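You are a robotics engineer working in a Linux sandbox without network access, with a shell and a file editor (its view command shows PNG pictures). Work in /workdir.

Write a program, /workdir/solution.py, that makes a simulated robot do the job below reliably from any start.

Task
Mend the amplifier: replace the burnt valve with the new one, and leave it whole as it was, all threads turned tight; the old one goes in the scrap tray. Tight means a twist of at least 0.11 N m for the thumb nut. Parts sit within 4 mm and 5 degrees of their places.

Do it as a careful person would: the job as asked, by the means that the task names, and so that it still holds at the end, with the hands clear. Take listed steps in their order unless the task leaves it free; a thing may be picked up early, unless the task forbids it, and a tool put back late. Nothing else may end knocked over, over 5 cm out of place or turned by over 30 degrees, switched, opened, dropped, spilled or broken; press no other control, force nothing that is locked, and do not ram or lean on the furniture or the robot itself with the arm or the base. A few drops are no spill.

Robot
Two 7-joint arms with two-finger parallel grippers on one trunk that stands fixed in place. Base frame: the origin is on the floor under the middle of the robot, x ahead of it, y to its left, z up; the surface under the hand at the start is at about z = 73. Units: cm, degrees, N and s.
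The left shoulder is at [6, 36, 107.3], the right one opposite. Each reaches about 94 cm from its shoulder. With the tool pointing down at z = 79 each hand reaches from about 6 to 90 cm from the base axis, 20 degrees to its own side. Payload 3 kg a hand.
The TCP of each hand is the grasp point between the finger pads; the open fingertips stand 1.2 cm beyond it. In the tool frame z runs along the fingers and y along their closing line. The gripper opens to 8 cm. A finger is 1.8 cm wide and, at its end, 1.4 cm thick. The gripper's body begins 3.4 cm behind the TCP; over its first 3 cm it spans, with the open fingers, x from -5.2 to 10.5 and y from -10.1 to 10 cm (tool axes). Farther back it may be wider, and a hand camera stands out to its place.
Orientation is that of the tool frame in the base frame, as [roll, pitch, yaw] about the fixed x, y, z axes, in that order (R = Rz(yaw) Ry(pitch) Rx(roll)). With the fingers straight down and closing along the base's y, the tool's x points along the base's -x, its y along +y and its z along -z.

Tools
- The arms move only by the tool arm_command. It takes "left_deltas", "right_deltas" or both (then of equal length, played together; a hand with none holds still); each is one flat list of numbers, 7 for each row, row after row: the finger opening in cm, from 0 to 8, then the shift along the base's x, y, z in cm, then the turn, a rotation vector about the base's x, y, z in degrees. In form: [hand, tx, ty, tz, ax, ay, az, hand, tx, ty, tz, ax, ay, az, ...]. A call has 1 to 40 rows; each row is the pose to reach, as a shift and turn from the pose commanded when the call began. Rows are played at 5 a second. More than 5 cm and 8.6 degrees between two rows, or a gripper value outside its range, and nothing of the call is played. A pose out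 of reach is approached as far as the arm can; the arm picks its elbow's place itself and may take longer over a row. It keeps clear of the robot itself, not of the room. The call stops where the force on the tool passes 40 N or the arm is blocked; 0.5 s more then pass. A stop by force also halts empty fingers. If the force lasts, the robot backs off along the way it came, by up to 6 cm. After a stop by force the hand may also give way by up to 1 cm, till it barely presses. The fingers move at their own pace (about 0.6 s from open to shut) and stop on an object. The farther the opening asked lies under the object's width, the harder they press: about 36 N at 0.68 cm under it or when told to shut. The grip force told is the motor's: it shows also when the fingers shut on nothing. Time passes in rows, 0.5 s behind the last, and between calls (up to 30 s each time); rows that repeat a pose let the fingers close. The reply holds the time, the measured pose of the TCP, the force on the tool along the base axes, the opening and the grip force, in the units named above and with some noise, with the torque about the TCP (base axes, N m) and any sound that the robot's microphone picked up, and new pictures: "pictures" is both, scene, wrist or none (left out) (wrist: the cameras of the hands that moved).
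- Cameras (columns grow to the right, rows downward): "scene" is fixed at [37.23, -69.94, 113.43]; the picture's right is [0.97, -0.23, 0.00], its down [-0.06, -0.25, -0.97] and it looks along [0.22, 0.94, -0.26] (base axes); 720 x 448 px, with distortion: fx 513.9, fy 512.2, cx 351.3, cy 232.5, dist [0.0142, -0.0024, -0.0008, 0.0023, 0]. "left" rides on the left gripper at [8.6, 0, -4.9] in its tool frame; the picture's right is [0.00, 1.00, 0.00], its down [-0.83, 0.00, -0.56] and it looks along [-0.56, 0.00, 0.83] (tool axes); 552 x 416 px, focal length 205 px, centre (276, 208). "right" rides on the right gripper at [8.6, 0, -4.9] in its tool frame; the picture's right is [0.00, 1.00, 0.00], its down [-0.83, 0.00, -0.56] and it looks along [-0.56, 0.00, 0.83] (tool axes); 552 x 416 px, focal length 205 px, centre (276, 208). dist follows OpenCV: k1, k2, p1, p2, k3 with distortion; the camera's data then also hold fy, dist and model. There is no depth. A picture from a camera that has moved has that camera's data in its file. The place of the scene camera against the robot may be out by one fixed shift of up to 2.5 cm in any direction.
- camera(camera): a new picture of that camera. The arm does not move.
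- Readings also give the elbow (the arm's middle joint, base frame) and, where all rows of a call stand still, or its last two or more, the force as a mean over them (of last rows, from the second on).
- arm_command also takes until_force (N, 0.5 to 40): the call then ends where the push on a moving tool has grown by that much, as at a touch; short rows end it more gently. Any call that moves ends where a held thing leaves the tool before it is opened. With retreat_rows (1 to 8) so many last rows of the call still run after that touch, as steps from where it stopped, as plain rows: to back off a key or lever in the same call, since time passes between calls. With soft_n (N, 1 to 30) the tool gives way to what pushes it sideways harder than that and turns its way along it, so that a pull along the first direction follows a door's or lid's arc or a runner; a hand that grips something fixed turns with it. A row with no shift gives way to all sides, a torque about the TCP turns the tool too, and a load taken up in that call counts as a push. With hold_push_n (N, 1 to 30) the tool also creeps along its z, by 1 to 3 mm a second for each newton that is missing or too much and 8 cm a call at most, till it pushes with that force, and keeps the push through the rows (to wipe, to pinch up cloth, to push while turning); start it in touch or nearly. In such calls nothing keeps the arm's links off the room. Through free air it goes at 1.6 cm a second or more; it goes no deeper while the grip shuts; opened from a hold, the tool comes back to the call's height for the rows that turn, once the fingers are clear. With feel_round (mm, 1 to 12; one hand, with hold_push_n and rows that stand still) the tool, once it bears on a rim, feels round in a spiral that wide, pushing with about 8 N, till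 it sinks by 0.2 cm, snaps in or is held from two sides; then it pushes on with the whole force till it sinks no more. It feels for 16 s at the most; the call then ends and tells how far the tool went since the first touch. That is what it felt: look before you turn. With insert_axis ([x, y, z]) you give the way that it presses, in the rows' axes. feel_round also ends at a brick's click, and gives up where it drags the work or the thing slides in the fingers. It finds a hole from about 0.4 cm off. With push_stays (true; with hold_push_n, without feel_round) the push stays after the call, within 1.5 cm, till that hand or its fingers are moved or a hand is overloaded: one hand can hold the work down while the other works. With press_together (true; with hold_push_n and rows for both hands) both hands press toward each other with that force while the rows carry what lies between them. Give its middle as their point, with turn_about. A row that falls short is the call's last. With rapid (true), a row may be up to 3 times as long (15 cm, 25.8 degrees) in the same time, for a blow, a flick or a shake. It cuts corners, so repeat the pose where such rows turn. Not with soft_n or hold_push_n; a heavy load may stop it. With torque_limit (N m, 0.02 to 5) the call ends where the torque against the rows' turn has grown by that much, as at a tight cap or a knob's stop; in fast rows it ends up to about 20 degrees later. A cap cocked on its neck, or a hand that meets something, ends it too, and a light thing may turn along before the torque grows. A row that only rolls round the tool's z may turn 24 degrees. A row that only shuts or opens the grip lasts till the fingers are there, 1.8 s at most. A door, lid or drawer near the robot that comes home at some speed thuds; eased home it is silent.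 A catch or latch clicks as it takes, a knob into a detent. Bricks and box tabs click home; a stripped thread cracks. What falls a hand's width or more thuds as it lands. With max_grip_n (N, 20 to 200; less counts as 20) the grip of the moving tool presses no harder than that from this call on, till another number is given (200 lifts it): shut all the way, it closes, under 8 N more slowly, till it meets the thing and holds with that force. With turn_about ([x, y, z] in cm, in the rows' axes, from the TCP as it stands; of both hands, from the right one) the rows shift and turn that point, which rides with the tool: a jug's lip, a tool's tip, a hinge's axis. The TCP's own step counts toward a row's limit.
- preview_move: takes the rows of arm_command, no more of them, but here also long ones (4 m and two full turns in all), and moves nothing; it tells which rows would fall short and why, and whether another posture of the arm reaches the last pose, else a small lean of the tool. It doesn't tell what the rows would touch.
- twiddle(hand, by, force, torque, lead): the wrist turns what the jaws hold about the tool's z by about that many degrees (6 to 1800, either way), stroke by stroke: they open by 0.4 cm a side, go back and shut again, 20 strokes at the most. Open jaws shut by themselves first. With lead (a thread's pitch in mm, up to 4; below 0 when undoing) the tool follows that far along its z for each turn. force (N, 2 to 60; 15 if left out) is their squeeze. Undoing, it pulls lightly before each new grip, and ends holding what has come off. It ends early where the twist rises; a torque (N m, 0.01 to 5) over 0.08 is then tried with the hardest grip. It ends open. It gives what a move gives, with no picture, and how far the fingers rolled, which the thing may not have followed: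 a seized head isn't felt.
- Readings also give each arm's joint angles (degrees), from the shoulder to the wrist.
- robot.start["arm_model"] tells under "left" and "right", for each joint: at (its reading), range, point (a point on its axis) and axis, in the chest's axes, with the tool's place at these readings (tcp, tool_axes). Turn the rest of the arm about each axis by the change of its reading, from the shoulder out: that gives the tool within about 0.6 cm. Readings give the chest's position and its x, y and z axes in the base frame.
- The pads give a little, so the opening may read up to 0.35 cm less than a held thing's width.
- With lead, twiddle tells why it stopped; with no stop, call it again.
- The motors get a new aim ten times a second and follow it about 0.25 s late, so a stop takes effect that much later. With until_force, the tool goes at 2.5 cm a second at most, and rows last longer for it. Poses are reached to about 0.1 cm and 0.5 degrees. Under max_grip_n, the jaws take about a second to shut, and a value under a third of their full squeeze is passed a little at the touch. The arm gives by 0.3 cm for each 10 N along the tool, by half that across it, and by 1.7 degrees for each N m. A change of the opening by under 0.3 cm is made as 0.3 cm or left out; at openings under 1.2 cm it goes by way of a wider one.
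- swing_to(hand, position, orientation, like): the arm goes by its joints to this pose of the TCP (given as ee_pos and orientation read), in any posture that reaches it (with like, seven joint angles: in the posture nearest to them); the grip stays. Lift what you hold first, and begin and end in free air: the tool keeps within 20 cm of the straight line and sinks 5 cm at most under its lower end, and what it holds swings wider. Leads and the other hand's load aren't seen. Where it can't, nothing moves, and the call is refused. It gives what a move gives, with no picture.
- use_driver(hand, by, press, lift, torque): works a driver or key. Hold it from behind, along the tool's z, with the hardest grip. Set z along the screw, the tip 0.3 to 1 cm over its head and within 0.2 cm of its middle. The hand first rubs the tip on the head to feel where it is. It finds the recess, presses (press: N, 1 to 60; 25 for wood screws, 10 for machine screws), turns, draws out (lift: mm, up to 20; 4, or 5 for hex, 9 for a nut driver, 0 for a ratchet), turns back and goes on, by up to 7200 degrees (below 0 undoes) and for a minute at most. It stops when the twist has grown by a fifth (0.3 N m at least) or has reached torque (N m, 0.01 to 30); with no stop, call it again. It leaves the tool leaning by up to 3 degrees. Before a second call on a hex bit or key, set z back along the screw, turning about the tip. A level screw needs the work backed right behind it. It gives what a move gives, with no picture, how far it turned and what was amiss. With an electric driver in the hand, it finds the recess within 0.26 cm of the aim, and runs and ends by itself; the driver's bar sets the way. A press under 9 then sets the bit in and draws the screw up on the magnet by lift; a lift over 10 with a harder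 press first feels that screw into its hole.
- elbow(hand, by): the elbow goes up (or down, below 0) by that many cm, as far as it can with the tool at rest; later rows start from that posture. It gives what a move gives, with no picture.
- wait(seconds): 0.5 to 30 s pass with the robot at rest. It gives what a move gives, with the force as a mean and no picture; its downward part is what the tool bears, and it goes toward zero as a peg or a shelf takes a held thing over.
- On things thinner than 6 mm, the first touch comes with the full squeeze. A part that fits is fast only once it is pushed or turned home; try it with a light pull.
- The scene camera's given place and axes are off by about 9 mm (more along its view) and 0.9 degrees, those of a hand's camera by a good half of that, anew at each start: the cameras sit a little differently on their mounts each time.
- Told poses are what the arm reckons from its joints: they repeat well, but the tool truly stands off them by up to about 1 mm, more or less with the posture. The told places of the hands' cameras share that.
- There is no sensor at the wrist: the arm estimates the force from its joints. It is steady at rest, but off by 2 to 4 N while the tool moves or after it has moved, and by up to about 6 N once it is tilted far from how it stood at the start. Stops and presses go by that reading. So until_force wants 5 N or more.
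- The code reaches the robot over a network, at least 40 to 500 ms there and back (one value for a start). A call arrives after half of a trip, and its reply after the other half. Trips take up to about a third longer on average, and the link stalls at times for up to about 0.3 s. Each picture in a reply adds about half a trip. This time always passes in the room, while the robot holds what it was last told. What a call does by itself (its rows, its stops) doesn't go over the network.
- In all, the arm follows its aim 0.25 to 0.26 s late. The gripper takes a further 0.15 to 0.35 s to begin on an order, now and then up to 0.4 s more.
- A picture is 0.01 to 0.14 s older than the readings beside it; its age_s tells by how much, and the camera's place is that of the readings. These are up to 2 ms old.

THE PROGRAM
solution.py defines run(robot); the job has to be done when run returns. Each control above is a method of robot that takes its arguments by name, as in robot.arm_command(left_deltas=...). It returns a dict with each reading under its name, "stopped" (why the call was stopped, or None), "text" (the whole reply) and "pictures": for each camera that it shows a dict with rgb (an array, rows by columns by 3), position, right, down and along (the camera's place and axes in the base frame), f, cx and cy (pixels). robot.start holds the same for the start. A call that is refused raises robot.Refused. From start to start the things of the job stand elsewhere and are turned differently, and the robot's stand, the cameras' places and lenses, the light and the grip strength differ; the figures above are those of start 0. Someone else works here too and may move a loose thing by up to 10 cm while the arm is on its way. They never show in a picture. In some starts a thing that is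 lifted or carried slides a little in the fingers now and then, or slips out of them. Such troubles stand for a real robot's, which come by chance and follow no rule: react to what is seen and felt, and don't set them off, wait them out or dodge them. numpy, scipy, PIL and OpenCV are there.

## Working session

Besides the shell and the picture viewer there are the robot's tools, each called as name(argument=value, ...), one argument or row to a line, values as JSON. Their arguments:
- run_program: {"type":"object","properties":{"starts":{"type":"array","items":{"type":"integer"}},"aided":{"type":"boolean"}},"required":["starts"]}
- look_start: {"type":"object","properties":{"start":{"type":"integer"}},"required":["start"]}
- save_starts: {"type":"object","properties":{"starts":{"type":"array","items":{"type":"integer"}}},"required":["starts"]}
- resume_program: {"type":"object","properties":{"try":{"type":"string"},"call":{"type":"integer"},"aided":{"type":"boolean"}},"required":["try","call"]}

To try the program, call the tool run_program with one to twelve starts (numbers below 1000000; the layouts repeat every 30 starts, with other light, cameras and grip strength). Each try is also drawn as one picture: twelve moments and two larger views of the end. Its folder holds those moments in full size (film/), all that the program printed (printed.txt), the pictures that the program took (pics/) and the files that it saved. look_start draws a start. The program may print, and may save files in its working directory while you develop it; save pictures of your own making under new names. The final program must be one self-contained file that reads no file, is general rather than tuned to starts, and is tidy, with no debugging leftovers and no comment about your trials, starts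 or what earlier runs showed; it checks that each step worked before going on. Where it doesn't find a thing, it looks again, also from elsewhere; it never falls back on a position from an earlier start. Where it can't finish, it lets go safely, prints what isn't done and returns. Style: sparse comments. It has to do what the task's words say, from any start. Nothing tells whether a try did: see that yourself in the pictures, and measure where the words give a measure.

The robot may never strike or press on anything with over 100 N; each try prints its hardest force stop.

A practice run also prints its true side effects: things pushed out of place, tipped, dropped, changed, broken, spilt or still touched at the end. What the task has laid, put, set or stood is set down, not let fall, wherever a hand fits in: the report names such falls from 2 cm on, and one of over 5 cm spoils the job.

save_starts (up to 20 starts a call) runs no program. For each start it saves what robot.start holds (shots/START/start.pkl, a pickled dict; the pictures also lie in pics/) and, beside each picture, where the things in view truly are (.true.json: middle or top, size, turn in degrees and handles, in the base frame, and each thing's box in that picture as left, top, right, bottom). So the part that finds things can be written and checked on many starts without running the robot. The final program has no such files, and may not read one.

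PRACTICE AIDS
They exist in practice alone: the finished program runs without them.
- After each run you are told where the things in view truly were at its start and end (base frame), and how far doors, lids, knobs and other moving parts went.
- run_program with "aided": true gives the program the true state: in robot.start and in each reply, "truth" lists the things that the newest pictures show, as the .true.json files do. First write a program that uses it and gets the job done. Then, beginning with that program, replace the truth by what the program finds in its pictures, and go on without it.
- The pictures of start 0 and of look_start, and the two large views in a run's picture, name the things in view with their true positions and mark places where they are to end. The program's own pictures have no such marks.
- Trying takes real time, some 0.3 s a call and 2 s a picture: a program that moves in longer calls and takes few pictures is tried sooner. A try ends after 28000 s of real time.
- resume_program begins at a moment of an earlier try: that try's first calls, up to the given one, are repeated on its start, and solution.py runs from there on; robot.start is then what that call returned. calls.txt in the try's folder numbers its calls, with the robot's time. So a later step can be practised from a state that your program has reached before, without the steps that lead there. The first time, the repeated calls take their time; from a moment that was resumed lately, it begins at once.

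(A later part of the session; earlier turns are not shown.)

```bash
cd /workdir && cat src/job.py | tail -n +421
```

```text
        blocks = self.blocks(arm, arm.load.part) + [
            Block(arm.amp, (-200, 200), (-200, 200), 76.3 if apart(pos, arm.aim) < 30 else 82),
            Block(arm.amp, (-4, 4), (-10, 10), 90.2), Block(arm.amp, (BACK + 3, 200), (-200, 200), 95)]
        over = max(pos[2], arm.aim[2], *(block.top + 0.8 - swept[near, 2].min() for block in blocks
                                         if (near := block.distance(swept * [1, 1, 0]) < 1.0).any()))
        for goal, turn in ((level(arm.aim, over), arm.aim_rot), (level(pos, over), rot), (pos, rot)):
            if differ(frame(goal, turn), frame(arm.aim, arm.aim_rot), 0.05, 0.2):
                arm.go(goal, turn)

    def via_side(self, arm, rot):
        """Take a nut up or down beside the amplifier, where it would fall far from the bench's edges."""
        self.convey(arm, arm.amp.at(2.6, 22.5 * arm.sign, 78.8), rot)

    def check_hold(self, arm, view):
        """See whether the load has slid in the fingers, and follow it; tells whether it has."""
        load = arm.load
        seen = load.look.held(view, arm.pose @ load.pose)
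        slid = seen is not None and differ(seen, arm.pose @ load.pose, *load.look.slack)
        if slid:
            load.pose = inv(arm.pose) @ seen
        return slid

    def free_place(self, arm, load, seen=None):
        """The bare stretch of bench nearest to a part's parking place where it can be laid and taken again."""
        part = load.part
        tipping = [grasp for grasp in load.look.grasps if load.grasp.cost and not (grasp.cost or grasp.handy)]
        for xy in (part.parking, *LOOKOUTS[:4]):
            wish = arm.amp.at(*xy, BENCH)
            self.use(arm).hover(wish, part.lookout)
            obstacles = self.surroundings(arm, [arm.look()], part, seen)
            span = np.arange(-15, 15.1, 1.5)
            options = [(0.05 * apart(centre, wish) + 0.02 * k, Place(centre, yaw))
                       for centre in wish + grid(span, span, [0]) for k, yaw in enumerate(part.yaws)
                       if centre[0] > 39 and apart(centre, part.arm.shoulder) < 72]
            least, best = 1.8, None
            for cost, place in sorted(options, key=lambda option: option[0]):
                if cost > least:
                    break
                pose = load.laid_at(place)
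                pos, rot = load.hand_for(pose)
                cost += arm.strain(pos, rot) + 0.2 * sum(not differ(place.pose(), old, 3, 30) for old in part.laid)
                if cost > least or clearance(obstacles, carry(pose, part.body) * [1, 1, 0] + BENCH * UP) < 2.8:
                    continue
                cost += min((part.arm.effort(grasp, place.pose(BENCH) @ grasp.pose, obstacles) + 0.7
                             for grasp in tipping), default=part.arm.strain(place.at(), upright(place.yaw)))
                if cost < least and clearance(obstacles, carry(frame(pos, rot), HAND)) > 0.6 and arm.reaches(pos, rot):
                    least, best = cost, place
            if best:
                part.laid.append(best.pose())
                return best
        raise Setback(f"there is no room to lay the {part.name} down")

    def put_aside(self, arm):
        part = arm.load.part
        if arm is self.left and arm.load.look is STANDING_VALVE:
            arm = self.pass_to_right()
        load = arm.load
        berth = part.berth or self.free_place(arm, load)
        part.berth = berth if part is self.cage else None
        pos, rot = load.hand_for(load.laid_at(berth))
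        if part in self.nuts and arm.aim[2] > PLATE:
            self.via_side(arm, arm.aim_rot)
        self.convey(arm, pos + 4.5 * UP, rot)
        touched = arm.touch(pos[2] - 0.8, step=0.3)
        if touched is not None and touched > pos[2] + 1.2:
            part.berth = Place(berth.xy + [-2, 3], berth.yaw) if part is self.cage else None
            raise Setback(f"the {part.name} met something on its way down")
        arm.release(load.grasp.opening)
        part.berth, part.near, part.yaw = berth, berth.at(z=BENCH + 1), berth.yaw
        arm.go(arm.aim + 4 * way_out(rot), step=1.2)

    def recover(self, part):
        """Find the cage or the damper after a mishap, and lay it out on the bench unless it stands well."""
        found = arm, _, seen = self.find_fallen(part)
        part.fitted = seen.floor != BENCH
        if seen.look is not CAGE and not part.fitted:
            self.pick(part, found, aside=True)
            if part is self.cage:
                arm.go(level(arm.aim, max(arm.aim[2], 88)), step=1.0)
                self.check_hold(arm, arm.look())
            self.put_aside(arm)
        elif not part.fitted:
            part.berth = seen.place
        part.astray = False

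    # Stripping and rebuilding

    def take_off(self, part):
        arm = part.arm
        if part.fitted and part in self.nuts:
            part.berth = self.free_place(arm, Load(part, NUT))
            self.unscrew(part)
        else:
            if part.fitted:
                self.check_amp(arm)
            found = arm, _, seen = self.find(part)
            if seen.floor == BENCH and seen.share >= part.sure:
                part.fitted = False
                return
            self.pick(part, found, aside=True)
        self.put_aside(arm)

    def unscrew(self, nut):
        arm, load = nut.arm, Load(nut, NUT)
        self.check_amp(arm)
        axis = arm.amp.at(*nut.seat[:2])
        arm.travel(level(axis, 92), arm.stroke_start(1, axis), 2.8)
        nut.fitted, nut.near = False, level(axis, PLATE + 1)
        arm.trim()
        arm.reach_down(90.3)
        arm.strokes(11, 1, axis)
        arm.release(2.8)
        arm.go(arm.aim, upright(nut.berth.yaw))
        arm.grip(load)
        if arm.touch(arm.aim[2] + 1.5, 8.0, 0.3) is not None:
            arm.release(2.8)
            raise Setback("a thumb nut is still on its thread")

    def put_back(self, part):
        """Lower the damper or the cage on to its seat, probing round where it stands on something."""
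        view = self.check_amp(part.arm)
        if part.fitted and part.at_home(self.find(part)[2]):
            return
        if part is self.cage and not part.fitted and not self.damper.at_home(self.damper.home().again(view)):
            self.put_back(self.damper)
        arm, home = self.fetch(part), part.home()
        pos, rot = arm.load.hand_for(home.pose)
        self.convey(arm, level(pos, 91 + pos[2] - home.floor), rot)
        self.check_hold(arm, arm.look())
        pos, rot = arm.load.hand_for(home.pose)
        arm.go(level(pos, arm.aim[2]), rot)
        arm.trim()
        for offset in PROBES:
            arm.go(level(pos + offset, arm.aim[2]))
            touched = arm.touch(pos[2] - 0.7)
            if touched and 0.3 < touched - pos[2] < 0.7:  # caught just short of its seat
                touched = arm.feel_in()
            if touched is None or touched < pos[2] + 0.3:
                break
            arm.go(level(arm.aim, max(touched + 0.7, pos[2] + 1.7)))
        if touched is None or touched > pos[2] + 0.3:
            if touched and part is self.damper:  # its hollows may face up
                self.turn_over()
            raise Setback(f"the {part.name} did not find its seat")
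        arm.release(arm.load.grasp.opening)
        part.fitted, part.yaw = True, home.place.yaw
        arm.go(arm.aim + 7 * UP, step=1.5)
        if not part.at_home(home.again(arm.look())):
            part.astray = True
            raise Setback(f"the {part.name} does not sit in its place")

    def screw_on(self, nut):
        arm = nut.arm
        self.check_amp(arm)
        axis = arm.amp.at(*nut.seat[:2])
        if nut.fitted:
            arm.travel(level(axis, 92), arm.stroke_start(-1, axis), 2.8)
            arm.reach_down(90.72)
        else:
            axis = self.set_on_stud(self.fetch(nut), axis)
        arm.strokes(11, -1, axis)  # more than the thread is long: the pads slip once the nut is home
        tight = arm.tighten(axis)
        nut.fitted = arm.gap > 1.6
        arm.release(2.8)
        if not nut.fitted:
            raise Setback("a thumb nut is not on its stud")
        arm.go(level(axis, 92.4), step=1.5)
        arm.release(0.0)
        if all((arm.touch(91.3, step=0.2) or 0) > 91.7 for _ in range(2)):
            self.take_off(nut)
            raise Setback("a thumb nut has not run down its stud")
        arm.rise()
        if not tight:
            raise Setback("a thumb nut does not feel tight")

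    def set_on_stud(self, arm, axis):
        """Set the held nut on its stud; gives the stud's place as seen from close by."""
        nut = arm.load.part
        rot = arm.aim_rot if arm.strain(axis, arm.aim_rot) < 0.3 else arm.facing(axis, -30)
        if arm.aim[2] < PLATE:
            self.via_side(arm, rot)
        self.convey(arm, level(axis, 92.9), rot)
        view = arm.look()
        if self.check_hold(arm, view):
            raise Setback("a thumb nut has slid in the fingers")
        place, _ = search(view, stud_marks([nut], True), arm.amp.at(), 0.5, 0.1, [arm.amp.yaw])
        found, share = fit(view, lambda n: [level(n, 0) + STUD_END], place.at(*nut.seat[:2])[:2], np.ones(2), ["olive"])
        if share > 0.6 and 0.1 < apart(found, axis) < 0.7:
            axis = level(found, 0)
        arm.go(level(axis, 92))
        arm.trim()
        touched = arm.touch(90.45, step=0.15)
        if touched is not None and touched > 91.05:
            touched = arm.feel_in()
        if touched is None or touched > 91.05:
            raise Setback("a thumb nut did not find its stud")
        arm.release(2.8)
        nut.fitted, nut.near = True, level(axis, PLATE + 1)
        arm.go(level(axis, 90.72))
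        arm.go(arm.aim, arm.stroke_start(-1, axis))
        return axis

    # From hand to hand: the left holds from above, the right from the side

    def right_takes(self, load):
        side = self.right
        side.opening = load.grasp.opening + 0.7
        side.go(SIDE_GRIP - 12 * Y, SIDEWAYS)
        side.go(SIDE_GRIP - 5 * Y, step=2.0)
        if side.move(SIDE_GRIP, step=0.5, until_force=8):
            raise Setback(f"the right hand met the {load.part.name} too early")
        side.grip(load)

    def left_takes(self, load, pos, rot):
        top, opening = self.left, load.grasp.opening + 0.2
        try:
            top.travel(pos + 7 * UP, rot, opening)
            top.go(pos + 3.8 * UP)
            top.reach_down(pos[2])
            top.grip(load)
            self.right.release(opening)
        finally:
            if not top.load:
                top.go(pos + 7 * UP, step=1.5)
                top.rest()

    def part_hands(self):
        self.right.go(SIDE_GRIP - 9 * Y, step=1.5)
        self.right.go(SIDE_GRIP - 28 * Y, upright(90))

    def pass_to_right(self):
        top, valve = self.left, self.left.load.part
        self.use(top).travel(MEETING, upright(0))
        try:
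            self.right_takes(Load(valve, valve.look))
            top.peel_off()
            top.go(MEETING + 7 * UP, step=1.5)
            top.rest()
        finally:
            self.part_hands()
        return self.right

    def pass_to_left(self):
        side = self.right
        side.travel(SIDE_GRIP - 12 * Y, upright(90))
        side.go(SIDE_GRIP - 6 * Y, SIDEWAYS)
        side.go(SIDE_GRIP)
        try:
            self.left_takes(Load(side.load.part, STANDING_VALVE), MEETING, upright(0))
        finally:
            self.part_hands()
        side.rest()

    def turn_over(self):
        """The right hand takes the damper by its end, rolls it over and gives it back."""
        top, load = self.left, self.left.load
        pos, rot = load.hand_for(frame(SIDE_GRIP + [0, 4, 0.75], spin(UP, -90)))
        self.use(top).travel(pos, rot)
        try:
            self.right_takes(Load(load.part, DAMPER, BY_ITS_END))
            top.release(load.grasp.opening)
            top.go(pos + [0, 3, 7], step=1.5)
            self.right.go(SIDE_GRIP, SIDEWAYS @ spin(UP, 180))
            self.left_takes(load, pos, rot)
        finally:
            self.part_hands()

    # The valves

    def socket_taken(self):
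        """Look whether a valve stands in the burnt one's socket, which is first told by that valve's milky cap."""
        view, amp = self.check_amp(self.left), self.left.amp
        if self.socket is None:
            caps = {y: view.sample(view.rgb.mean(2), view.project(amp.at(0, y, 87.5) + VALVE_CAP)) for y in SOCKETS}
            milky = [y for y, cap in caps.items() if np.ptp(np.percentile(cap, (10, 90))) < 0.3 * np.median(cap)]
            if len(milky) != 1:
                raise Setback("the burnt valve cannot be told from the sound one")
            self.socket = milky[0]
        return view.shows("black", amp.at(0, self.socket) + VALVE_FOOT).mean() > 0.55

    def unplug(self, burnt):
        arm = self.left
        arm.travel(arm.amp.at(0, self.socket, 90), upright(arm.amp.yaw - 90), 4.4)
        arm.trim()
        arm.reach_down(85.55)
        arm.grip(Load(burnt, STANDING_VALVE))
        if arm.move(level(arm.aim, 88), step=0.3):
            arm.release(4.4)
            raise Setback("the burnt valve does not come out")
        arm.rise()

    def scrap(self, burnt):
        if self.socket_taken():
            self.unplug(burnt)
            self.pass_to_right()
        elif self.scrapped():
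            return
        else:
            self.fetch(burnt)
        arm, _, tray = self.find(self.tray)
        obstacles, opening = tray_walls(tray.place, 0.3) + self.blocks(arm, burnt), arm.load.grasp.width + 0.8

        def laid(way):
            flip, skew, roll, dx, dy, lift = way
            return tray.place.pose(75 + lift) @ frame([dx, dy, 0], spin(UP, flip + skew) @ spin(X, roll) @ LYING)

        def merit(way):
            pos, rot = arm.load.hand_for(laid(way))
            room = clearance(obstacles, carry(frame(pos, rot), hand(opening)))
            return min(room, 0.6) - np.abs(way) @ [0, 0.004, 0.008, 0.05, 0.02, 0.2] - arm.strain(pos, rot)

        ways = product((0, 180), (0, -10, 10), (0, -10, 10), (0, -1, 1), (0, -0.5, 0.5), (0, 0.6, 1.2))
        pose = laid(max(ways, key=merit))
        pos, rot = arm.load.hand_for(pose)
        arm.travel(pos + 4.5 * UP, rot)
        if not tray.again(arm.look().cut_off(carry(arm.pose @ arm.load.pose, burnt.body))):
            raise Setback("the scrap tray is no longer where it was seen")
        touched = arm.touch(pos[2] - 0.3, step=0.3)
        if touched is not None and touched > pos[2] + 1.0:
            raise Setback("the burnt valve met the tray's rim")
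        arm.release(opening)
        burnt.near = pose[:3, 3]
        arm.go(pos + 5 * UP, step=1.2)
        if not self.scrapped():
            raise Setback("the burnt valve is not seen in the tray")

    def scrapped(self):
        _, (view,), tray = self.find(self.tray)
        yaws = tray.place.yaw + np.add.outer((0, 180), np.arange(-40, 41, 10)).ravel()
        return search(view, BURNT.marks[:2], level(tray.pos, 75), 2, 0.5, yaws)[1] > 0.68

    def plug_in(self, valve):
        arm, taken = self.left, self.socket_taken()
        axis, rot = arm.amp.at(0, self.socket), upright(arm.amp.yaw - 90)
        if not taken:
            self.fetch(valve)
            self.pass_to_left()
            arm.travel(level(axis, 89), rot)
            arm.trim()
            self.find_socket(arm, axis)
            arm.release(4.4)
            valve.near = axis
            arm.go(level(axis, arm.aim[2]))
        else:
            arm.travel(level(axis, 90), rot, 4.4)
        arm.reach_down(85.7)
        arm.grip(Load(valve, STANDING_VALVE))
        self.press_home(arm, axis)

    def press_home(self, arm, axis):
        """Push the held valve down till it snaps in, let go, and feel where its top stands."""
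        load, arm.load, arm.sounds = arm.load, None, ""
        for force in (25, 36):
            if "snap" not in arm.sounds:
                arm.move(level(arm.aim, 83.7), step=0.15, until_force=force)
                arm.go(level(arm.aim, 85.6))
        arm.peel_off()
        arm.go(level(axis, 91), step=1.5)
        arm.release(0.0)
        if arm.gap > 2:
            arm.load = load
            raise Setback("the new valve came out again with the fingers")
        top = arm.touch(88.2, step=0.2)
        if top is not None and "snap" not in arm.sounds.rpartition("pop")[2]:
            arm.move(level(axis, 87), step=0.15, until_force=36)
        arm.go(level(axis, 91))
        if top is None or top > 89 and "snap" not in arm.sounds.rpartition("pop")[2]:
            raise Setback("the new valve has not snapped home")

    def find_socket(self, arm, axis):
        """Probe with the held valve till its spigot drops into the socket."""
        heights = []
        for offset in PROBES:
            arm.go(level(axis + offset, arm.aim[2]))
            heights.append(arm.touch(85.0))
            if heights[-1] is None:
                raise Setback("the new valve did not meet its socket")
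            if heights[-1] < max(86.2, max(heights) - 0.6):
                return
            arm.go(level(arm.aim, heights[-1] + 1.4))
            if heights[-1] > heights[0] + 0.6:
                arm.go(level(axis, arm.aim[2]))
                arm.touch(85.0)
                return
        raise Setback("the new valve did not find its socket")


def run(robot):
    job = Job(robot)
    steps = job.steps()
    while steps and job.attempt(*steps[0][1:]):
        del steps[0]
    clear = job.attempt(job.finish) or job.attempt(job.let_go)
    undone = [name for name, *_ in steps] + ["get the hands empty and clear"] * (not clear)
    print("Not done: " + "; ".join(undone) if undone else "The amplifier is mended.")
```

```bash
cd /workdir && cat src/arm.py; cat rs.py; cat b.sh; cat e27.py; ls runs | tail -30; tail -5 /tmp/bash_jobs.1000/*/rc | tail -3; ps aux | grep python | head
```

```text
# The arms

def way_out(rot):
    return UP if rot[2, 2] < -0.96 else -rot[:, 2]


class Arm:
    def __init__(self, robot, side):
        self.robot, self.side = robot, side
        self.sign = 1 if side == "left" else -1
        self.shoulder = np.array([6, 36 * self.sign])
        self.amp, self.load, self.sounds = None, None, ""
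        picture = self.read(robot.start, anew=True)["pictures"][side]
        self.opening = min(self.gap, 8.0)
        self.mount = np.concatenate([camera_axes(picture) @ (picture["position"] - self.pos), np.zeros(3)])

    def read(self, reply, anew=False):
        self.pos = np.array(reply[self.side + "_ee_pos"], float)
        self.rot = Rotation.from_euler("xyz", reply[self.side + "_orientation"], degrees=True).as_matrix()
        self.gap, self.joints = reply[self.side + "_finger_gap"], reply[self.side + "_joint angles"]
        self.sounds += "".join(line for line in reply["text"].splitlines() if line.startswith("heard"))
        if anew:
            self.aim, self.aim_rot = self.pos, self.rot
        return reply

    @property
    def pose(self):
        return frame(self.pos, self.rot)

    def bearing(self, pos):
        return heading(pos[:2] - self.shoulder)

    def facing(self, pos, roll):
        """The upright hand whose last joint stands at about this angle."""
        return upright(self.bearing(pos) + self.sign * roll)

    def strain(self, pos, rot):
        """How awkward a pose is: about 1 where the arm no longer reaches it."""
        wrist = pos - 20 * rot[:, 2] - level(self.shoulder, 107.3)
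        forearm = wrist / norm(wrist) - np.sqrt(max(0, 1 - wrist @ wrist / 82 ** 2)) * UP
        reach, spare = norm(wrist[:2]), 35 * norm(rot[:2, 2])
        roll, plane = wrap(self.sign * heading(-forearm @ rot) + 45) - 45, np.array([level(wrist, 0) / reach, UP])
        bend = heading(plane @ forearm) - heading(plane @ rot[:, 2])
        return (0.1 * max(0, roll - 100 + spare, -170 + spare - roll) + 0.001 * abs(roll + 30)
                + 0.05 * max(0, 32 - bend) + 0.2 * max(0, reach - 76) + 0.02 * max(0, 42 - reach)
                + 0.06 * max(0, 33 - reach) + 0.1 * max(0, -self.sign * self.bearing(pos) - 56))

    def effort(self, grasp, pose, obstacles):
        room = clearance(obstacles, carry(pose, hand(grasp.opening)))
        return grasp.cost + self.strain(*split(pose)) + 1.5 * (room < 0.1) - min(room, 0.7)

    def ranked(self, grasps, pose_of, obstacles, tried=()):
        """The grasps in order of their ease and of the room they leave; those tried in vain come later."""
        def cost(grasp):
            pose = pose_of(grasp)
            return self.effort(grasp, pose, obstacles) + 0.6 * sum(not differ(pose, other, 0.9, 15) for other in tried)

        return sorted(grasps, key=cost)

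    def deltas(self, poses):
        rows = []
        for opening, pos, rot in poses:
            turn = Rotation.from_matrix(rot @ self.aim_rot.T).as_rotvec(degrees=True)
            rows += [float(x) for x in (opening, *(pos - self.aim), *turn)]
        return {self.side + "_deltas": rows}

    def reaches(self, pos, rot):
        rows = self.path(level(pos, ABOVE), rot, 4.0)[::-2][::-1] + [(self.opening, pos, rot)]
        return "every row is in reach" in self.robot.preview_move(**self.deltas(rows))["text"]

    def play(self, poses, **options):
        reply = self.robot.arm_command(**self.deltas(poses), pictures="none", **options)
        self.opening, self.aim, self.aim_rot = poses[-1]
        self.read(reply, anew=bool(reply["stopped"]) or "hold_push_n" in options)
        if self.load and (self.gap < self.load.grasp.width - 0.6 or "left the" in (reply["stopped"] or "")):
            part, self.load = self.load.part, None
            part.near, part.astray = self.pos, True
            raise Setback(f"the {part.name} slipped out of the fingers")
        return reply

    def path(self, pos, rot, step):
        """Rows to a pose, rolling the way that keeps the wrist within its range."""
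        rel = self.aim_rot.T @ rot
        quat = Rotation.from_matrix(rel).as_quat()
        roll = np.degrees(2 * np.arctan2(quat[2], quat[3]))
        wrist = self.joints[6] - self.sign * (self.bearing(pos) - self.bearing(self.pos))
        roll = min(roll + 360.0 * np.arange(-2, 3), key=lambda r: abs(wrist - self.sign * r + 45) + 0.1 * abs(r))
        swing = Rotation.from_matrix(rel @ spin(UP, -roll)).as_rotvec()
        shift, tilt = pos - self.aim, np.degrees(norm(swing))
        per_row = 20 if tilt < 0.01 and norm(shift) < 0.001 else 8
        n = max(1, int(np.ceil(max(norm(shift) / step, np.hypot(tilt, roll) / per_row))))
        return [(self.opening, self.aim + shift * t,
                 self.aim_rot @ Rotation.from_rotvec(swing * t).as_matrix() @ spin(UP, roll * t))
                for t in np.arange(1, n + 1) / n]

    def move(self, pos, rot=None, step=None, **options):
        """Go straight to a pose; tells whether something stopped it."""
        step = step or (2.5 if self.load else 4.0)
        rows = self.path(np.array(pos, float), self.aim_rot if rot is None else rot, step)
        rows.append(rows[-1])
        return any(self.play(rows[k:k + 40], **options)["stopped"] for k in range(0, len(rows), 40))

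    def go(self, pos, rot=None, step=None):
        """A move through free air, which has to arrive."""
        rot = self.aim_rot if rot is None else rot
        for slack in ((0.4, 1.6), (0.8, 4)):
            if self.move(pos, rot, step):
                break
            if not differ(self.pose, frame(pos, rot), *slack):
                return
            self.aim, self.aim_rot = self.pos, self.rot
        raise Setback(f"the {self.side} hand did not get where it was sent")

    def body(self):
        """Points on the hand and its load, in the tool's frame."""
        return np.vstack([hand(self.gap)] + ([carry(self.load.pose, self.load.part.body)] if self.load else []))

    def rise(self, *rots):
        """Up till the hand and its load clear everything on the bench, also in these attitudes."""
        z = max(ABOVE, *(92.5 - (self.body() @ rot[2]).min() for rot in (self.aim_rot, *rots)))
        if self.aim[2] < z - 0.2:
            self.go(level(self.aim, z), step=2.0 if self.load else 3.0)
        return z

    def travel(self, pos, rot, opening=None):
        over = max(self.rise(rot), pos[2])
        if opening and not self.load:
            self.opening = opening
        self.go(level(pos, over), rot)
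        if pos[2] < over:
            self.go(pos)

    def hover(self, place, z, rot=None):
        """Bring the camera over a place, or beside it if the hand is turned, as far as the arm reaches."""
        out = level(place + (5 * X if rot is None else 3 * rot[:, 0]), 0) - level(self.shoulder, 0)
        out *= np.clip(norm(out), 40, 75) / norm(out)
        self.travel(level(self.shoulder, z) + out, upright(0) if rot is None else rot, 8.0)

    def trim(self):
        """Take out the sideways error that a move has left."""
        error = level(self.aim - self.pos, 0)
        if norm(error) > 0.05:
            self.go(self.aim + error)

    def touch(self, z, force=7.0, step=0.25):
        """Sink to z or to the first touch; gives the height of the touch, or None."""
        stopped = self.move(level(self.aim, z), step=step, until_force=force)
        return self.pos[2] if stopped or self.pos[2] > z + 0.25 else None

    def feel_in(self):
        """Feel round with a light push till the load sinks into place; gives the height that it comes to."""
        self.play([(self.opening, self.aim, self.aim_rot)] * 3, hold_push_n=8, feel_round=3)
        return self.pos[2]

    def reach(self, shift):
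        goal = self.aim + shift
        if self.move(goal, step=0.45, until_force=7) and (goal - self.pos) @ shift > 0.25 * norm(shift):
            raise Setback("the fingers met something on their way in")

    def reach_down(self, z):
        self.reach((z - self.aim[2]) * UP)

    def grip(self, load):
        self.play([(max(0.0, load.grasp.width - 1.3), self.aim, self.aim_rot)] * 3)
        if not -0.3 < self.gap - load.grasp.width < 0.3 + load.grasp.askew:
            self.release(load.grasp.opening)
            raise Setback(f"the fingers did not get hold of the {load.part.name}")
        self.load = load

    def release(self, opening):
        self.load = None
        self.play([(opening, self.aim, self.aim_rot)] * 2)

    def peel_off(self):
        """Let go of a standing valve with a little twist, since its glass may cling to a pad."""
        self.release(4.3)
        self.play([(4.3, self.aim, self.aim_rot @ spin(UP, roll)) for roll in (6, 12, 12, 0, -12, -12, 0, 0)])

    def strokes(self, count, way, axis):
        """Turn a nut off (way 1) or on (way -1) in wide wrist strokes that follow its thread."""
        rolls = np.linspace(-130, 100, 11)[::way * self.sign]
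        heights = np.clip(self.aim[2] + way * 0.051 * np.linspace(0, count, 10 * count + 1), 90.3, 90.82)
        for k in range(count):
            zs = heights[10 * k:10 * k + 11]
            rows = [(1.1 if way > 0 else 1.45, level(axis, z), self.facing(axis, q)) for z, q in zip(zs, rolls)]
            rows.append(rows[-1])
            if k < count - 1:
                rows += [(2.8, level(axis, zs[-1]), self.facing(axis, q)) for q in (*rolls[::-1], rolls[0])]
            if self.play(rows)["stopped"]:
                raise Setback("the hand was stopped while turning a nut")

    def firm_stroke(self, axis):
        """One more stroke that tightens a nut; tells whether the twist at once rose past what counts as tight."""
        self.release(2.8)
        self.go(level(axis, 90.3), self.stroke_start(-1, axis))
        self.play([(1.1, self.aim, self.aim_rot)] * 3)
        start, rows = self.pose, [(1.1, self.aim, self.aim_rot @ spin(UP, roll)) for roll in np.arange(7, 225, 7)]
        stopped = self.play(rows, torque_limit=0.25)["stopped"] or ""
        return "torque" in stopped and not differ(start, self.pose, 1, 50)

    def tighten(self, axis):
        """Firm strokes till two in a row find the nut fast, as the torque reading is rough; tells whether they do."""
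        stops = 0
        for _ in range(8):
            stops = stops + 1 if self.firm_stroke(axis) else 0
            if stops == 2 or self.gap < 1.6:
                break
        return stops == 2

    def stroke_start(self, way, axis):
        return self.facing(axis, -130 if way * self.sign > 0 else 100)

    def look(self):
        return View(self.robot.camera(camera=self.side)["pictures"][self.side], self.pos, self.mount)

    def contorted(self):
        """Whether elbow or wrist have swung far from the posture that the camera was calibrated in."""
        return abs(self.joints[2] - self.joints[0]) > 90 or abs(self.joints[4]) > 110

    def swing(self, pos, rot, like):
        angles = list(Rotation.from_matrix(rot).as_euler("xyz", degrees=True))
        self.read(self.robot.swing_to(hand=self.side, position=list(pos), orientation=angles, like=like), anew=True)

    def unwind(self):
        """If the wrist has flipped over, lift the hand in as many goes as it takes and swing the wrist back."""
        if abs(self.joints[4]) > 140:
            for _ in range(30):
                self.aim, self.aim_rot = self.pos, self.rot
                if self.pos[2] > 103 or self.move(level(self.pos, 104)):
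                    break
            *upper, twist, bend, roll = self.joints
            with suppress(self.robot.Refused):
                self.swing(self.pos, self.rot, [*upper, twist - np.copysign(180, twist), -bend, wrap(roll + 225) - 45])

    def rest(self):
        pos = np.array([45, 46.0 * self.sign, 108])
        with suppress(Setback):
            if norm(self.aim - pos) > 1:
                self.travel(pos, upright(0), 8.0)
        with suppress(Setback):
            if self.pos[2] < 105:
                self.go(level(self.pos, 108), self.rot)
        if norm(self.pos - pos) > 1 or self.contorted():
            self.unwind()
            self.swing(pos, upright(0), [-20, -25, 5, 140, 0, 60, -15])
# python3 rs.py RUN:CALL [RUN:CALL ...] [extra.py] -> builds dev solution resuming from the logged state(s); picked by sim time
import sys,json,os,re
out={}; extra=''
for a in sys.argv[1:]:
    if a.endswith('.py'): extra=open(a).read(); continue
    run,call=a.split(':')
    S=[s for s in map(json.loads,open(f'runs/{run}/state.jsonl')) if s['call']==int(call)][-1]
    t=S.get('t') or float([l for l in open(f'runs/{run}/log.txt') if f' c{call} STEP' in l][0].split()[0])
    out[t]=S
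open('v/state.py','w').write('\nSTATES = '+repr(out)+'\n'+extra)
os.system('./b.sh dev v/state.py')
#!/bin/sh
# ./b.sh -> final ; ./b.sh dev [extra.py] -> with logging
cd /workdir; cat src/core.py src/room.py src/see.py src/things.py src/arm.py src/job.py > solution.py
if [ "$1" = dev ]; then cat src/dev.py $2 >> solution.py; fi
python3 -m py_compile solution.py && wc -l solution.py

_att = Job.attempt
def att(j, step, *w):
    j.done = getattr(j, 'done', 0) + 1
    if j.done > (2 if D.step < 12 else 1) and step not in (j.finish, j.let_go): return False
    return _att(j, step, *w)
Job.attempt = att
063_start1023
064_start1023
065_start1023
066_start1032
066_start1033
066_start1034
066_start1035
066_start1036
066_start1037
066_start1038
066_start1039
066_start1040
066_start1041
066_start1042
066_start1045
067_start1035
068_start1035
069_start1032
069_start1035
069_start1039
069_start1041
069_start1045
069_start145
069_start153
069_start159
069_start164
069_start83
070_start159
071_start1032
072_start1032
0
agent    10068  0.0  0.0   4320  2588 ?        S    19:41   0:00 grep python
```

```bash
cd /workdir && grep -c feel_in runs/072_start1032/solution.py; grep -n "feel_round\|feel_in" runs/072_start1032/log.txt | head; tail -50 runs/072_start1032/log.txt | cut -c1-200; echo; tail -30 runs/072_start1032/calls.txt | cut -c1-200
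```

```text
0
   762 c318 STEP 10 valve damper
   767 c321   #1 check_amp [-0.06, 0.05] -0.2 alike 0.74
   770 c323   #2 find left DAMPER [43.1, 48.5, 74.5] yaw -0.3 share 1.00 | err [0.1, -0.1] z 73.7 yaw 0.0 tilt 0
   770 c324    preview every row is in reach ['every row is in reach', 'pictures', 'stopped', 'text', 'truth']
   774 c327   #3 again DAMPER [43.09, 48.57, 74.5] yaw -0.3 share 1.00 | err [0.09, -0.03] z 73.7 yaw 0.0 tilt 0
   776 c329   #4 again DAMPER [43.08, 48.56, 74.5] yaw -0.3 share 1.00 | err [0.08, -0.04] z 73.7 yaw 0.0 tilt 0
   780 c331   grip left valve damper 3.94 43.4 [43.11, 48.64, 74.45] handy
   789 c335   #5 hold  pose [0.0, 0.0, -0.1] 0.0 now ([0.02, 0.02, -0.02], 0.1) | true [0.11, -0.01, 0.74] tilt 0
   796 c338    stop left [58.66, 7.21, 87.98] touch
   800 c341   #6 again DAMPER [58.65, 7.38, 88.0] yaw -89.9 share 0.96 | err [0.05, -0.02] z 87.3 yaw -90.0 tilt 0
   800 c341 STEP 11 valve cage
   805 c344   #7 check_amp [-0.06, 0.0] -0.0 alike 0.72
   805 c344   #7 again DAMPER [58.67, 7.41, 88.0] yaw -89.9 share 0.99 | err [0.07, 0.01] z 87.3 yaw -90.0 tilt 0
   808 c346   #8 find left CAGE [59.19, 38.04, 82.7] yaw -44.9 share 0.99 | err [-0.01, 0.04] z 79.3 yaw -45.0 tilt 0
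   808 c347    preview every row is in reach 
   812 c350   #9 again CAGE [59.16, 38.01, 82.7] yaw -45.0 share 0.99 | err [-0.04, 0.01] z 79.3 yaw -45.0 tilt 0
   814 c352   #10 again CAGE [59.15, 38.02, 82.7] yaw -45.0 share 0.93 | err [-0.05, 0.02] z 79.3 yaw -45.0 tilt 0
   819 c355   grip left valve cage 0.91 43.9 [59.15, 37.99, 85.2] handy
   827 c359   #11 hold  pose [0.0, 0.0, 2.5] 0.0 now ([0.01, 0.0, 2.5], -0.0) | true [0.05, 0.0, 5.88] tilt 0
   842 c364    stop left [58.58, 9.06, 91.42] touch
   845 c367   #12 again CAGE [58.62, 9.11, 88.9] yaw -89.6 share 0.93 | err [0.02, 0.01] z 85.5 yaw -90.0 tilt 0
   845 c367 STEP 12
   854 c370   #13 check_amp [0.11, -0.02] 0.2 alike 0.75
   854 c370   NUTS [(-81.0, 73.6), (-81.0, 73.6), (-88.0, 73.6), (-79.0, 73.6)]
   864 c374 PRINT Not done: turn a thumb nut tight; turn a thumb nut tight; turn a thumb nut tight; turn a thumb nut tight
   864 c374 END cpu 3

345 807.9 s arm_command
346 808.0 s camera
347 808.6 s preview_move
348 810.7 s arm_command
349 811.8 s arm_command
350 812.0 s camera
351 813.5 s arm_command
352 813.7 s camera
353 815.1 s arm_command
354 817.5 s arm_command
355 819.4 s arm_command
356 821.1 s arm_command
357 823.5 s arm_command
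358 826.8 s arm_command
359 826.9 s camera
360 828.2 s arm_command
361 829.3 s arm_command
362 830.4 s arm_command
363 839.1 s arm_command
364 841.7 s arm_command
365 843.2 s arm_command
366 845.1 s arm_command
367 845.3 s camera
368 849.6 s arm_command
369 853.7 s arm_command
370 853.9 s camera
371 857.7 s wait
372 858.8 s arm_command
373 859.9 s arm_command
374 863.8 s arm_command
```

```bash
cd /workdir && cat src/dev.py; diff <(cat v/src_066/{core,room,see,things,arm,job}.py) <(cat src/{core,room,see,things,arm,job}.py)
```

```text
# ---- development logging ----
import json, time, traceback, builtins, pickle, sys
LOG = open('log.txt', 'w'); META = open('meta.jsonl', 'w')
class D: t = 0.0; n = 0; truth = []; calls = 0; job = None; pv = 0; step = -1
def log(*a): builtins.print(f'{D.t:6.0f} c{D.calls}', *a, file=LOG, flush=True)
def print(*a): log('PRINT', *a); builtins.print(f'{D.t:.0f}', *a)
def r1(x, k=2): return np.round(np.array(x, float), k).tolist()
def tru(name, p):
    name = {'new valve': 'valve'}.get(name, name)
    T = [t for t in D.truth if t['name'] == name and 'centre' in t]
    return min(T, key=lambda t: norm(np.array(t['centre']) - p)) if T else None
class Spy:
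    def __init__(s, robot):
        s.r = robot; s.start = dict(robot.start); s.Refused = robot.Refused
        if 'STATES' in globals():
            P = dict(rgb=np.zeros((8, 8, 3), np.uint8), position=np.zeros(3), right=X, down=Y, along=UP); s.start['pictures'] = dict(left=P, right=P)
    def __getattr__(s, name):
        def call(**k):
            D.calls += 1
            try: r = getattr(s.r, name)(**k)
            except s.Refused as e: log('REFUSED', name, str(e)[:200]); raise
            D.t = r.get('time_s', D.t)
            side = k.get('hand') or ('left' if 'left_deltas' in k else 'right')
            heard = [l for l in r['text'].split('\n') if l.startswith('heard')]
            if heard: log('  ', heard)
            D.grip = r.get(side + '_gripper_force')
            if r.get('stopped'): log('   stop', side, r.get(side + '_ee_pos'), r['stopped'][r['stopped'].find(':') + 2:][:70].replace('the force on the tool changed by as much as was asked; the commanded p', 'touch'))
            if name == 'twiddle': log('   twiddle', r['text'][r['text'].find('fingers rolled'):].replace('\n', '; ')[:150], r[side + '_ee_pos'])
            if name == 'preview_move' and (D.pv < 2 or 'every row' not in r['text']): D.pv += 1; log('   preview', r['text'][:130].replace('\n', '; '), sorted(r) if D.pv == 1 else '')
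            if name in ('swing_to',): log('   swing', k['hand'])
            if name == 'camera':
                D.n += 1; D.truth = r.get('truth', [])
                A = getattr(D.job, k['camera'], None)
                if A:
                    f = sys._getframe(1); tag = []
                    while f and len(tag) < 3:
                        if f.f_code.co_name not in ('look', 'w', 'call'): tag.append(f.f_code.co_name)
                        f = f.f_back
                    builtins.print(json.dumps(dict(n=D.n, call=D.calls, tag='<'.join(tag), side=A.side, pos=A.pos.tolist(), rot=A.rot.tolist(), gap=A.gap, q=A.joints, mount=A.mount.tolist(),
                        amp=A.amp and [*A.amp.xy, A.amp.yaw], load=A.load and A.load.part.name, lpose=A.load and A.load.pose.tolist(), fitted=[p.fitted for p in D.job.nuts + [D.job.cage]], truth=D.truth)), file=META, flush=True)
            return r
        return call
def wrap_fn(cls, name, after=None, before=None):
    old = getattr(cls, name)
    def w(self, *a, **k):
        try: before and before(self, *a, **k)
        except Exception as e: log('LOGBUG', name, repr(e))
        out = old(self, *a, **k)
        try: after and after(self, out, *a, **k)
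        except Exception as e: log('LOGBUG', name, repr(e))
        return out
    setattr(cls, name, w)
def lname(look): return next((k for k, v in globals().items() if v is look), '?')
def said(name, seen):
    if not seen: return 'none'
    t = tru(name, seen.pos)
    s = f'{lname(seen.look)} {r1(seen.pos)} yaw {seen.place.yaw:.1f} share {seen.share:.2f}'
    return s + (f" | err {r1(seen.pos[:2] - t['centre'][:2])} z {t['centre'][2]} yaw {t['yaw']} tilt {t['tilt']}" if t else '')
NAMES = dict(CAGE='valve cage', DAMPER='valve damper', TRAY='scrap tray', VALVE='valve', BURNT='burnt valve')
def parts(j): return j.nuts + [j.cage, j.damper, j.burnt, j.valve, j.tray]
def pl(p): return p and [*map(float, p.xy), p.yaw]
def state(j):
    S = dict(call=D.calls, t=D.t, step=D.step, socket=j.socket, arms=[[A.mount.tolist(), pl(A.amp), A.opening] for A in (j.left, j.right)],
             parts=[[p.fitted, None if p.near is None else list(map(float, p.near)), pl(p.berth), float(p.yaw), p.astray] for p in parts(j)])
    with open('state.jsonl', 'a') as f: f.write(json.dumps(S) + '\n')
def restore(j, S):
    P = lambda x: x and Place(x, x[2])
    j.socket = S['socket']; D.step = S['step'] - 1
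    for A, (m, a, o) in zip((j.left, j.right), S['arms']): A.mount, A.amp, A.opening = np.array(m), P(a), o
    for p, (f, n, b, y, *a) in zip(parts(j), S['parts']): p.fitted, p.near, p.berth, p.yaw, p.astray = f, n and np.array(n), P(b), y, a[0] if a else p is j.cage and 'ASTRAY' in globals()
    steps = j.steps()[S['step']:]; j.steps = lambda: steps
def at_step(j, step, *w):
    D.step += 1; log('STEP', D.step, *[getattr(x, 'name', getattr(x, 'side', '')) for x in w]); state(j)
wrap_fn(Job, 'attempt', before=at_step)
wrap_fn(Job, 'settle', after=lambda j, o: state(j))
wrap_fn(Job, 'calibrate', after=lambda j, o, A: log('  mount', r1(A.mount), 'amp', r1([*A.amp.xy, A.amp.yaw]), (tru('valve cage', 0) or {}).get('centre')))
wrap_fn(Job, 'find', after=lambda j, o, p: log(f'  #{D.n} find', o[0].side, said(p.name, o[2])))
wrap_fn(Job, 'find_fallen', after=lambda j, o, p: log(f'  #{D.n} fallen', o[0].side, said(p.name, o[2]), 'up', r1(o[2].pose[:3, 2]), 'x', r1(o[2].pose[:3, 0])))
wrap_fn(Part, 'spot_anyhow', after=lambda p, o, *a: log(f'  #{D.n} anyhow', r1(o.pos, 1), round(o.share, 2)))
wrap_fn(Job, 'turn_over', after=lambda j, o: log('  turned over', j.right.joints))
wrap_fn(Job, 'drag_clear', after=lambda j, o, p, A, *a: log('  dragged', p.name, r1(A.pos), r1(p.near)))
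wrap_fn(Job, 'slide_clear', after=lambda j, o, p, A, *a: log('  slid', p.name, r1(A.pos), r1(A.rot[:, 1]), r1(p.near)))
wrap_fn(Job, 'inspect', after=lambda j, o, *a: log(f'  #{D.n} inspect', [L is o.look for L in RESTING_NUTS].index(True), said('thumb nut', o)))
wrap_fn(Job, 'free_place', after=lambda j, o, A, l, *a: log(f'  #{D.n} berth', r1(o.xy, 1), o.yaw))
wrap_fn(Sighting, 'again', after=lambda s, o, v: log(f'  #{D.n} again', said(NAMES.get(lname(s.look), 'thumb nut'), o)))
def after_hold(j, o, A, v):
    l = A.load
    if not l or not l.look.slack: return
    t = tru(l.part.name, A.pos)
    ang = lambda P: round(float(np.degrees(np.arctan2(P[0, 2], -P[2, 2]))), 1)
    log(f'  #{D.n} hold', 'SLID' if o else '', 'pose', r1(l.pose[:3, 3]), ang(l.pose), 'now', D.held is not None and (r1((inv(A.pose) @ D.held)[:3, 3]), ang(inv(A.pose) @ D.held)),
        *(['| true', r1(A.rot.T @ (t['centre'] - A.pos)), 'tilt', t['tilt']] if t else []))
wrap_fn(TumbledCage, 'held', after=lambda s, o, v, p: (setattr(D, 'held', o), log('  swing', r1(Rotation.from_matrix((inv(p) @ o)[:3, :3]).as_rotvec(degrees=True)), 'up', r1(o[:3, 2]), r1(s.BOX.likeness(v, o[None, :3, 3], o[None, :3, :3])))))
wrap_fn(CageLook, 'held', after=lambda s, o, v, p: setattr(D, 'held', o))
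wrap_fn(Look, 'held', after=lambda s, o, v, p: setattr(D, 'held', o))
wrap_fn(Job, 'check_hold', after=after_hold)
def after_move(A, o, *a, **k):
    if not o and differ(A.pose, frame(A.aim, A.aim_rot), 0.3, 1.2): log('   resid', A.side, r1(A.pos - A.aim), r1(Rotation.from_matrix(A.rot @ A.aim_rot.T).as_rotvec(degrees=True), 1), r1(A.aim, 0), 'q', A.joints)
wrap_fn(Arm, 'move', after=after_move)
def after_go(A, o, *a, **k):
    c = A.contorted()
    if c != getattr(A, 'was', False) and c: log('   POSTURE', A.side, c, r1(A.pos, 0), A.joints)
    A.was = c
wrap_fn(Arm, 'play', after=after_go)
wrap_fn(Arm, 'firm_stroke', after=lambda A, o, ax: log('  firm', o, 'after', round(wrap(heading(A.stroke_start(-1, ax)[:, 1]) - heading(A.rot[:, 1]) - 150) + 150), 'gap', A.gap, 'grip', D.grip))
wrap_fn(Arm, 'touch', after=lambda A, o, *a, **k: o is None and sys._getframe(2).f_code.co_name not in ('unscrew',) and log('   no touch', r1(A.pos)))
wrap_fn(Arm, 'release', before=lambda A, o: sys._getframe(2).f_code.co_name == 'grip' and log('  bad grip', A.gap))
wrap_fn(Arm, 'grip', after=lambda A, o, l: log('  grip', A.side, l.part.name, A.gap, D.grip, r1(A.pos), 'handy' if l.grasp.handy else (r1(l.grasp.pose[:3, 3], 1), 'z', r1(A.rot[:, 2]), 'turn', round(np.degrees(Rotation.from_matrix(l.grasp.turn).magnitude())))))
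_search = search
def search(view, marks, *a, **k):
    out = _search(view, marks, *a, **k)
    f = sys._getframe(1).f_code.co_name
    if f in ('check_amp', 'rough_amp', 'set_on_stud'): log(f'  #{D.n}', f, r1(out[0].xy - a[0][:2]), round(out[0].yaw, 1), 'alike', round(out[1], 2))
    return out
_fit = fit
def fit(*a, **k):
    out = _fit(*a, **k); f = sys._getframe(1)
    if f.f_code.co_name == 'set_on_stud': log('   stud fit', r1(out[0] - f.f_locals['axis'][:2]), round(out[1], 2))
    return out
_run = run
def run(robot):
    init = Job.__init__
    def new(self, r):
        D.job = self; init(self, r)
        if 'STATES' in globals():
            S = STATES[min(STATES, key=lambda t: abs(t - r.start['time_s']))]; D.calls = S['call']; D.t = r.start['time_s']; restore(self, S)
    Job.__init__ = new
    try: (globals().get('experiment') or _run)(Spy(robot))
    except Exception: log(traceback.format_exc()); builtins.print(traceback.format_exc()[-150:])
    log('END', 'cpu', round(time.process_time()))
_finish = Job.finish
def finish(self):
    if self.right.amp and D.truth: self.check_amp(self.right); log('  NUTS', [(t['yaw'], t['centre'][2]) for t in D.truth if t['name'] == 'thumb nut'])
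    _finish(self)
Job.finish = finish
wrap_fn(Job, 'shove', after=lambda j, o, p, A, *a: log('  shoved', r1(A.pos), r1(A.rot[:, 1]), r1(p.near)))
989a990,994
>     def feel_in(self):
>         """Feel round with a light push till the load sinks into place; gives the height that it comes to."""
>         self.play([(self.opening, self.aim, self.aim_rot)] * 3, hold_push_n=8, feel_round=3)
>         return self.pos[2]
> 
1028c1033
<         """One more stroke that tightens a nut; tells whether the twist rose well past what counts as tight."""
---
>         """One more stroke that tightens a nut; tells whether the twist at once rose past what counts as tight."""
1032,1033c1037,1039
<         rows = [(1.1, self.aim, self.aim_rot @ spin(UP, roll)) for roll in np.arange(7, 225, 7)]
<         return "torque" in (self.play(rows, torque_limit=0.25)["stopped"] or "")
---
>         start, rows = self.pose, [(1.1, self.aim, self.aim_rot @ spin(UP, roll)) for roll in np.arange(7, 225, 7)]
>         stopped = self.play(rows, torque_limit=0.25)["stopped"] or ""
>         return "torque" in stopped and not differ(start, self.pose, 1, 50)
1036c1042
<         """Firm strokes till two in a row have met the stop; tells whether they have."""
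---
>         """Firm strokes till two in a row find the nut fast, as the torque reading is rough; tells whether they do."""
1038c1044
<         for _ in range(6):
---
>         for _ in range(8):
1227c1233,1234
<                   Block(amp, (-1.5, 1.5), (-6.1, 2.7), 87.7), Block(amp, (4, 10), (-9.5, 9.5), 87)]
---
>                   Block(amp, (-1.5, 1.5), (-6.1, 2.7), 87.7), Block(amp, (5.2, 10.4), (-9, 9.5), 84.8),
>                   Block(amp, (6.5, 9.3), (-10, 10.7), 84.4)]
1431c1438
<         self.use(arm).travel(pos + 2.5 * UP, rot, 0.1)
---
>         self.use(arm).travel(level(pos, PLATE), rot, 0.1)
1454c1461
<             self.use(arm).travel(start + 3 * UP, rot, 0.1)
---
>             self.use(arm).travel(level(start, PLATE), rot, 0.1)
1633c1640,1642
<             touched = arm.touch(pos[2] - 0.7, step=0.4)
---
>             touched = arm.touch(pos[2] - 0.7)
>             if touched and 0.3 < touched - pos[2] < 0.7:  # caught just short of its seat
>                 touched = arm.feel_in()
1636c1645
<             arm.go(level(arm.aim, touched + 0.7))
---
>             arm.go(level(arm.aim, max(touched + 0.7, pos[2] + 1.7)))
1657c1666
<         arm.strokes(9, -1, axis)
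---
>         arm.strokes(11, -1, axis)  # more than the thread is long: the pads slip once the nut is home
1690,1691c1699
<             arm.play([(arm.opening, arm.aim, arm.aim_rot)] * 3, hold_push_n=8, feel_round=3)
<             touched = arm.pos[2]
---
>             touched = arm.feel_in()
```

```bash
cd /workdir && python3 rs.py 069_start159:449 069_start1032:318 e27.py && grep -c feel_in solution.py; grep -n "c3[2-9][0-9]" runs/069_start1032/log.txt | sed -n 1,40p | cut -c1-170; echo; cat runs/071_start1032/log.txt | cut -c1-170 | head -40
```

```text
2047 solution.py
3
84:   767 c321   #46 check_amp [-0.04, 0.0] -0.0 alike 0.73
85:   771 c323   #47 find left DAMPER [43.06, 48.55, 74.5] yaw -0.3 share 1.00 | err [0.06, -0.05] z 73.7 yaw 0.0 tilt 0
86:   776 c327   #48 again DAMPER [43.1, 48.53, 74.5] yaw -0.3 share 1.00 | err [0.1, -0.07] z 73.7 yaw 0.0 tilt 0
87:   778 c329   #49 again DAMPER [43.07, 48.52, 74.5] yaw -0.4 share 1.00 | err [0.07, -0.08] z 73.7 yaw 0.0 tilt 0
88:   782 c331   grip left valve damper 3.94 44.0 [43.09, 48.61, 74.4] handy
89:   791 c335   #50 hold  pose [0.0, 0.0, -0.1] 0.0 now ([0.0, 0.01, -0.08], 0.2) | true [0.09, 0.08, 0.67] tilt 0
90:   798 c339    stop left [58.65, 7.29, 88.28] touch
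91:   802 c342    stop left [58.69, 7.27, 88.26] touch
92:   805 c345    stop left [58.69, 7.32, 88.63] touch
93:   809 c348    stop left [58.43, 7.4, 88.76] touch
94:   813 c351    stop left [58.61, 7.13, 88.27] touch
95:   816 c354    stop left [58.92, 7.29, 89.03] touch
96:   820 c357    stop left [59.15, 7.64, 89.24] touch
97:   824 c360    stop left [58.71, 7.79, 89.26] touch
98:   827 c363    stop left [58.28, 7.52, 88.94] touch
99:   831 c366    stop left [58.03, 7.4, 89.22] touch
100:   835 c369    stop left [58.45, 7.09, 88.72] touch
101:   836 c370    resid left [-0.26, -0.18, -0.02] [0.0, 0.0, 0.0] [58.0, 7.0, 89.0] q [-1.1, 25.5, 31.4, 116.2, -19.2, 43.3, -48.2]
102:   837 c371    resid left [-0.24, -0.2, 0.02] [-0.0, -0.1, -0.0] [59.0, 7.0, 89.0] q [-0.7, 26.0, 31.3, 115.5, -19.4, 43.6, -47.9]
103:   838 c372    stop left [58.42, 6.61, 89.28] touch
104:   842 c375    stop left [58.87, 6.94, 88.96] touch
105:   856 c381    POSTURE right True [45.0, 0.0, 98.0] [17.7, 11.4, 5.9, 142.7, 111.1, 78.7, -155.9]
106:   858 c382   grip right valve damper 4.0 44.2 [45.01, 0.02, 97.6] ([4.0, 0.0, 0.8], 'z', [0.01, 1.0, -0.0], 'turn', 90)
107:   871 c389   grip left valve damper 3.94 44.0 [45.04, 3.95, 98.28] handy
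108:   880 c392   turned over [0.6, -18.2, 11.7, 153.3, 4.1, 44.5, -81.0]
109:   880 c392 PRINT Setback: the valve damper did not find its seat
110:   900 c398    stop left [43.08, 48.56, 74.24] touch

   762 c318 STEP 10 valve damper
   767 c321   #1 check_amp [-0.06, 0.0] -0.0 alike 0.74
   770 c323   #2 find left DAMPER [43.07, 48.57, 74.5] yaw -0.3 share 1.00 | err [0.07, -0.03] z 73.7 yaw 0.0 tilt 0
   770 c324    preview every row is in reach ['every row is in reach', 'pictures', 'stopped', 'text', 'truth']
   775 c327   #3 again DAMPER [43.08, 48.55, 74.5] yaw -0.3 share 1.00 | err [0.08, -0.05] z 73.7 yaw 0.0 tilt 0
   776 c329   #4 again DAMPER [43.07, 48.56, 74.5] yaw -0.3 share 0.99 | err [0.07, -0.04] z 73.7 yaw 0.0 tilt 0
   781 c331   grip left valve damper 3.94 44.3 [43.08, 48.61, 74.46] handy
   790 c335   #5 hold  pose [0.0, 0.0, -0.1] 0.0 now ([0.0, 0.01, -0.02], 0.1) | true [0.12, 0.05, 0.68] tilt 0
   798 c339    stop left [58.66, 7.3, 88.28] touch
   799 c340    stop left [58.67, 7.28, 88.27] touch
   803 c343    stop left [58.76, 7.22, 88.77] touch
   807 c346    stop left [58.69, 7.38, 88.76] touch
   811 c349    stop left [58.41, 7.42, 88.79] touch
   816 c352    stop left [58.6, 7.13, 88.27] touch
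   817 c353    stop left [58.61, 7.12, 88.27] touch
   821 c356    stop left [59.05, 7.24, 89.21] touch
   825 c359    stop left [58.9, 7.56, 89.03] touch
   829 c362    stop left [58.71, 7.84, 89.27] touch
   833 c365    stop left [58.25, 7.5, 88.97] touch
   837 c368    stop left [58.2, 7.38, 89.03] touch
   841 c371    stop left [58.3, 7.01, 88.88] touch
   845 c374    stop left [58.51, 6.92, 88.92] touch
   849 c377    stop left [58.91, 6.74, 89.22] touch
   863 c383    POSTURE right True [45.0, 0.0, 98.0] [17.5, 11.6, 6.0, 142.6, 111.0, 78.9, -156.4]
   864 c384   grip right valve damper 4.0 44.0 [44.97, 0.02, 97.6] ([4.0, 0.0, 0.8], 'z', [0.0, 1.0, 0.0], 'turn', 90)
   878 c391   grip left valve damper 3.92 43.9 [45.02, 4.01, 98.24] handy
   887 c394   turned over [0.4, -18.1, 11.5, 153.2, 5.0, 44.7, -82.3]
   887 c394 PRINT Setback: the valve damper did not find its seat
   907 c400    stop left [43.07, 48.53, 74.24] the force on the tool passed its limit at 40 N (the readings are from 
   915 c405   #6 check_amp [-0.02, 0.02] -0.2 alike 0.76
   919 c407   #7 find left DAMPER [42.98, 48.68, 74.5] yaw -0.3 share 1.00 | err [-0.02, -0.02] z 73.7 yaw 0.0 tilt 180
   919 c408    preview every row is in reach 
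   923 c411   #8 again DAMPER [42.99, 48.66, 74.5] yaw -0.2 share 1.00 | err [-0.01, -0.04] z 73.7 yaw 0.0 tilt 180
   925 c413   #9 again DAMPER [42.99, 48.69, 74.5] yaw -0.3 share 1.00 | err [-0.01, -0.01] z 73.7 yaw 0.0 tilt 180
   930 c416   grip left valve damper 3.94 44.2 [42.96, 48.61, 74.37] handy
   939 c420   #10 hold SLID pose [-0.02, 0.01, 0.12] -0.0 now ([-0.02, 0.01, 0.12], -0.0) | true [-0.0, 0.04, 0.85] tilt 180
   946 c424    stop left [58.62, 7.28, 89.26] touch
   951 c427    stop left [58.86, 7.33, 89.24] touch
   955 c430    stop left [58.59, 7.56, 89.28] touch
   959 c433    stop left [58.31, 7.27, 89.25] touch
```

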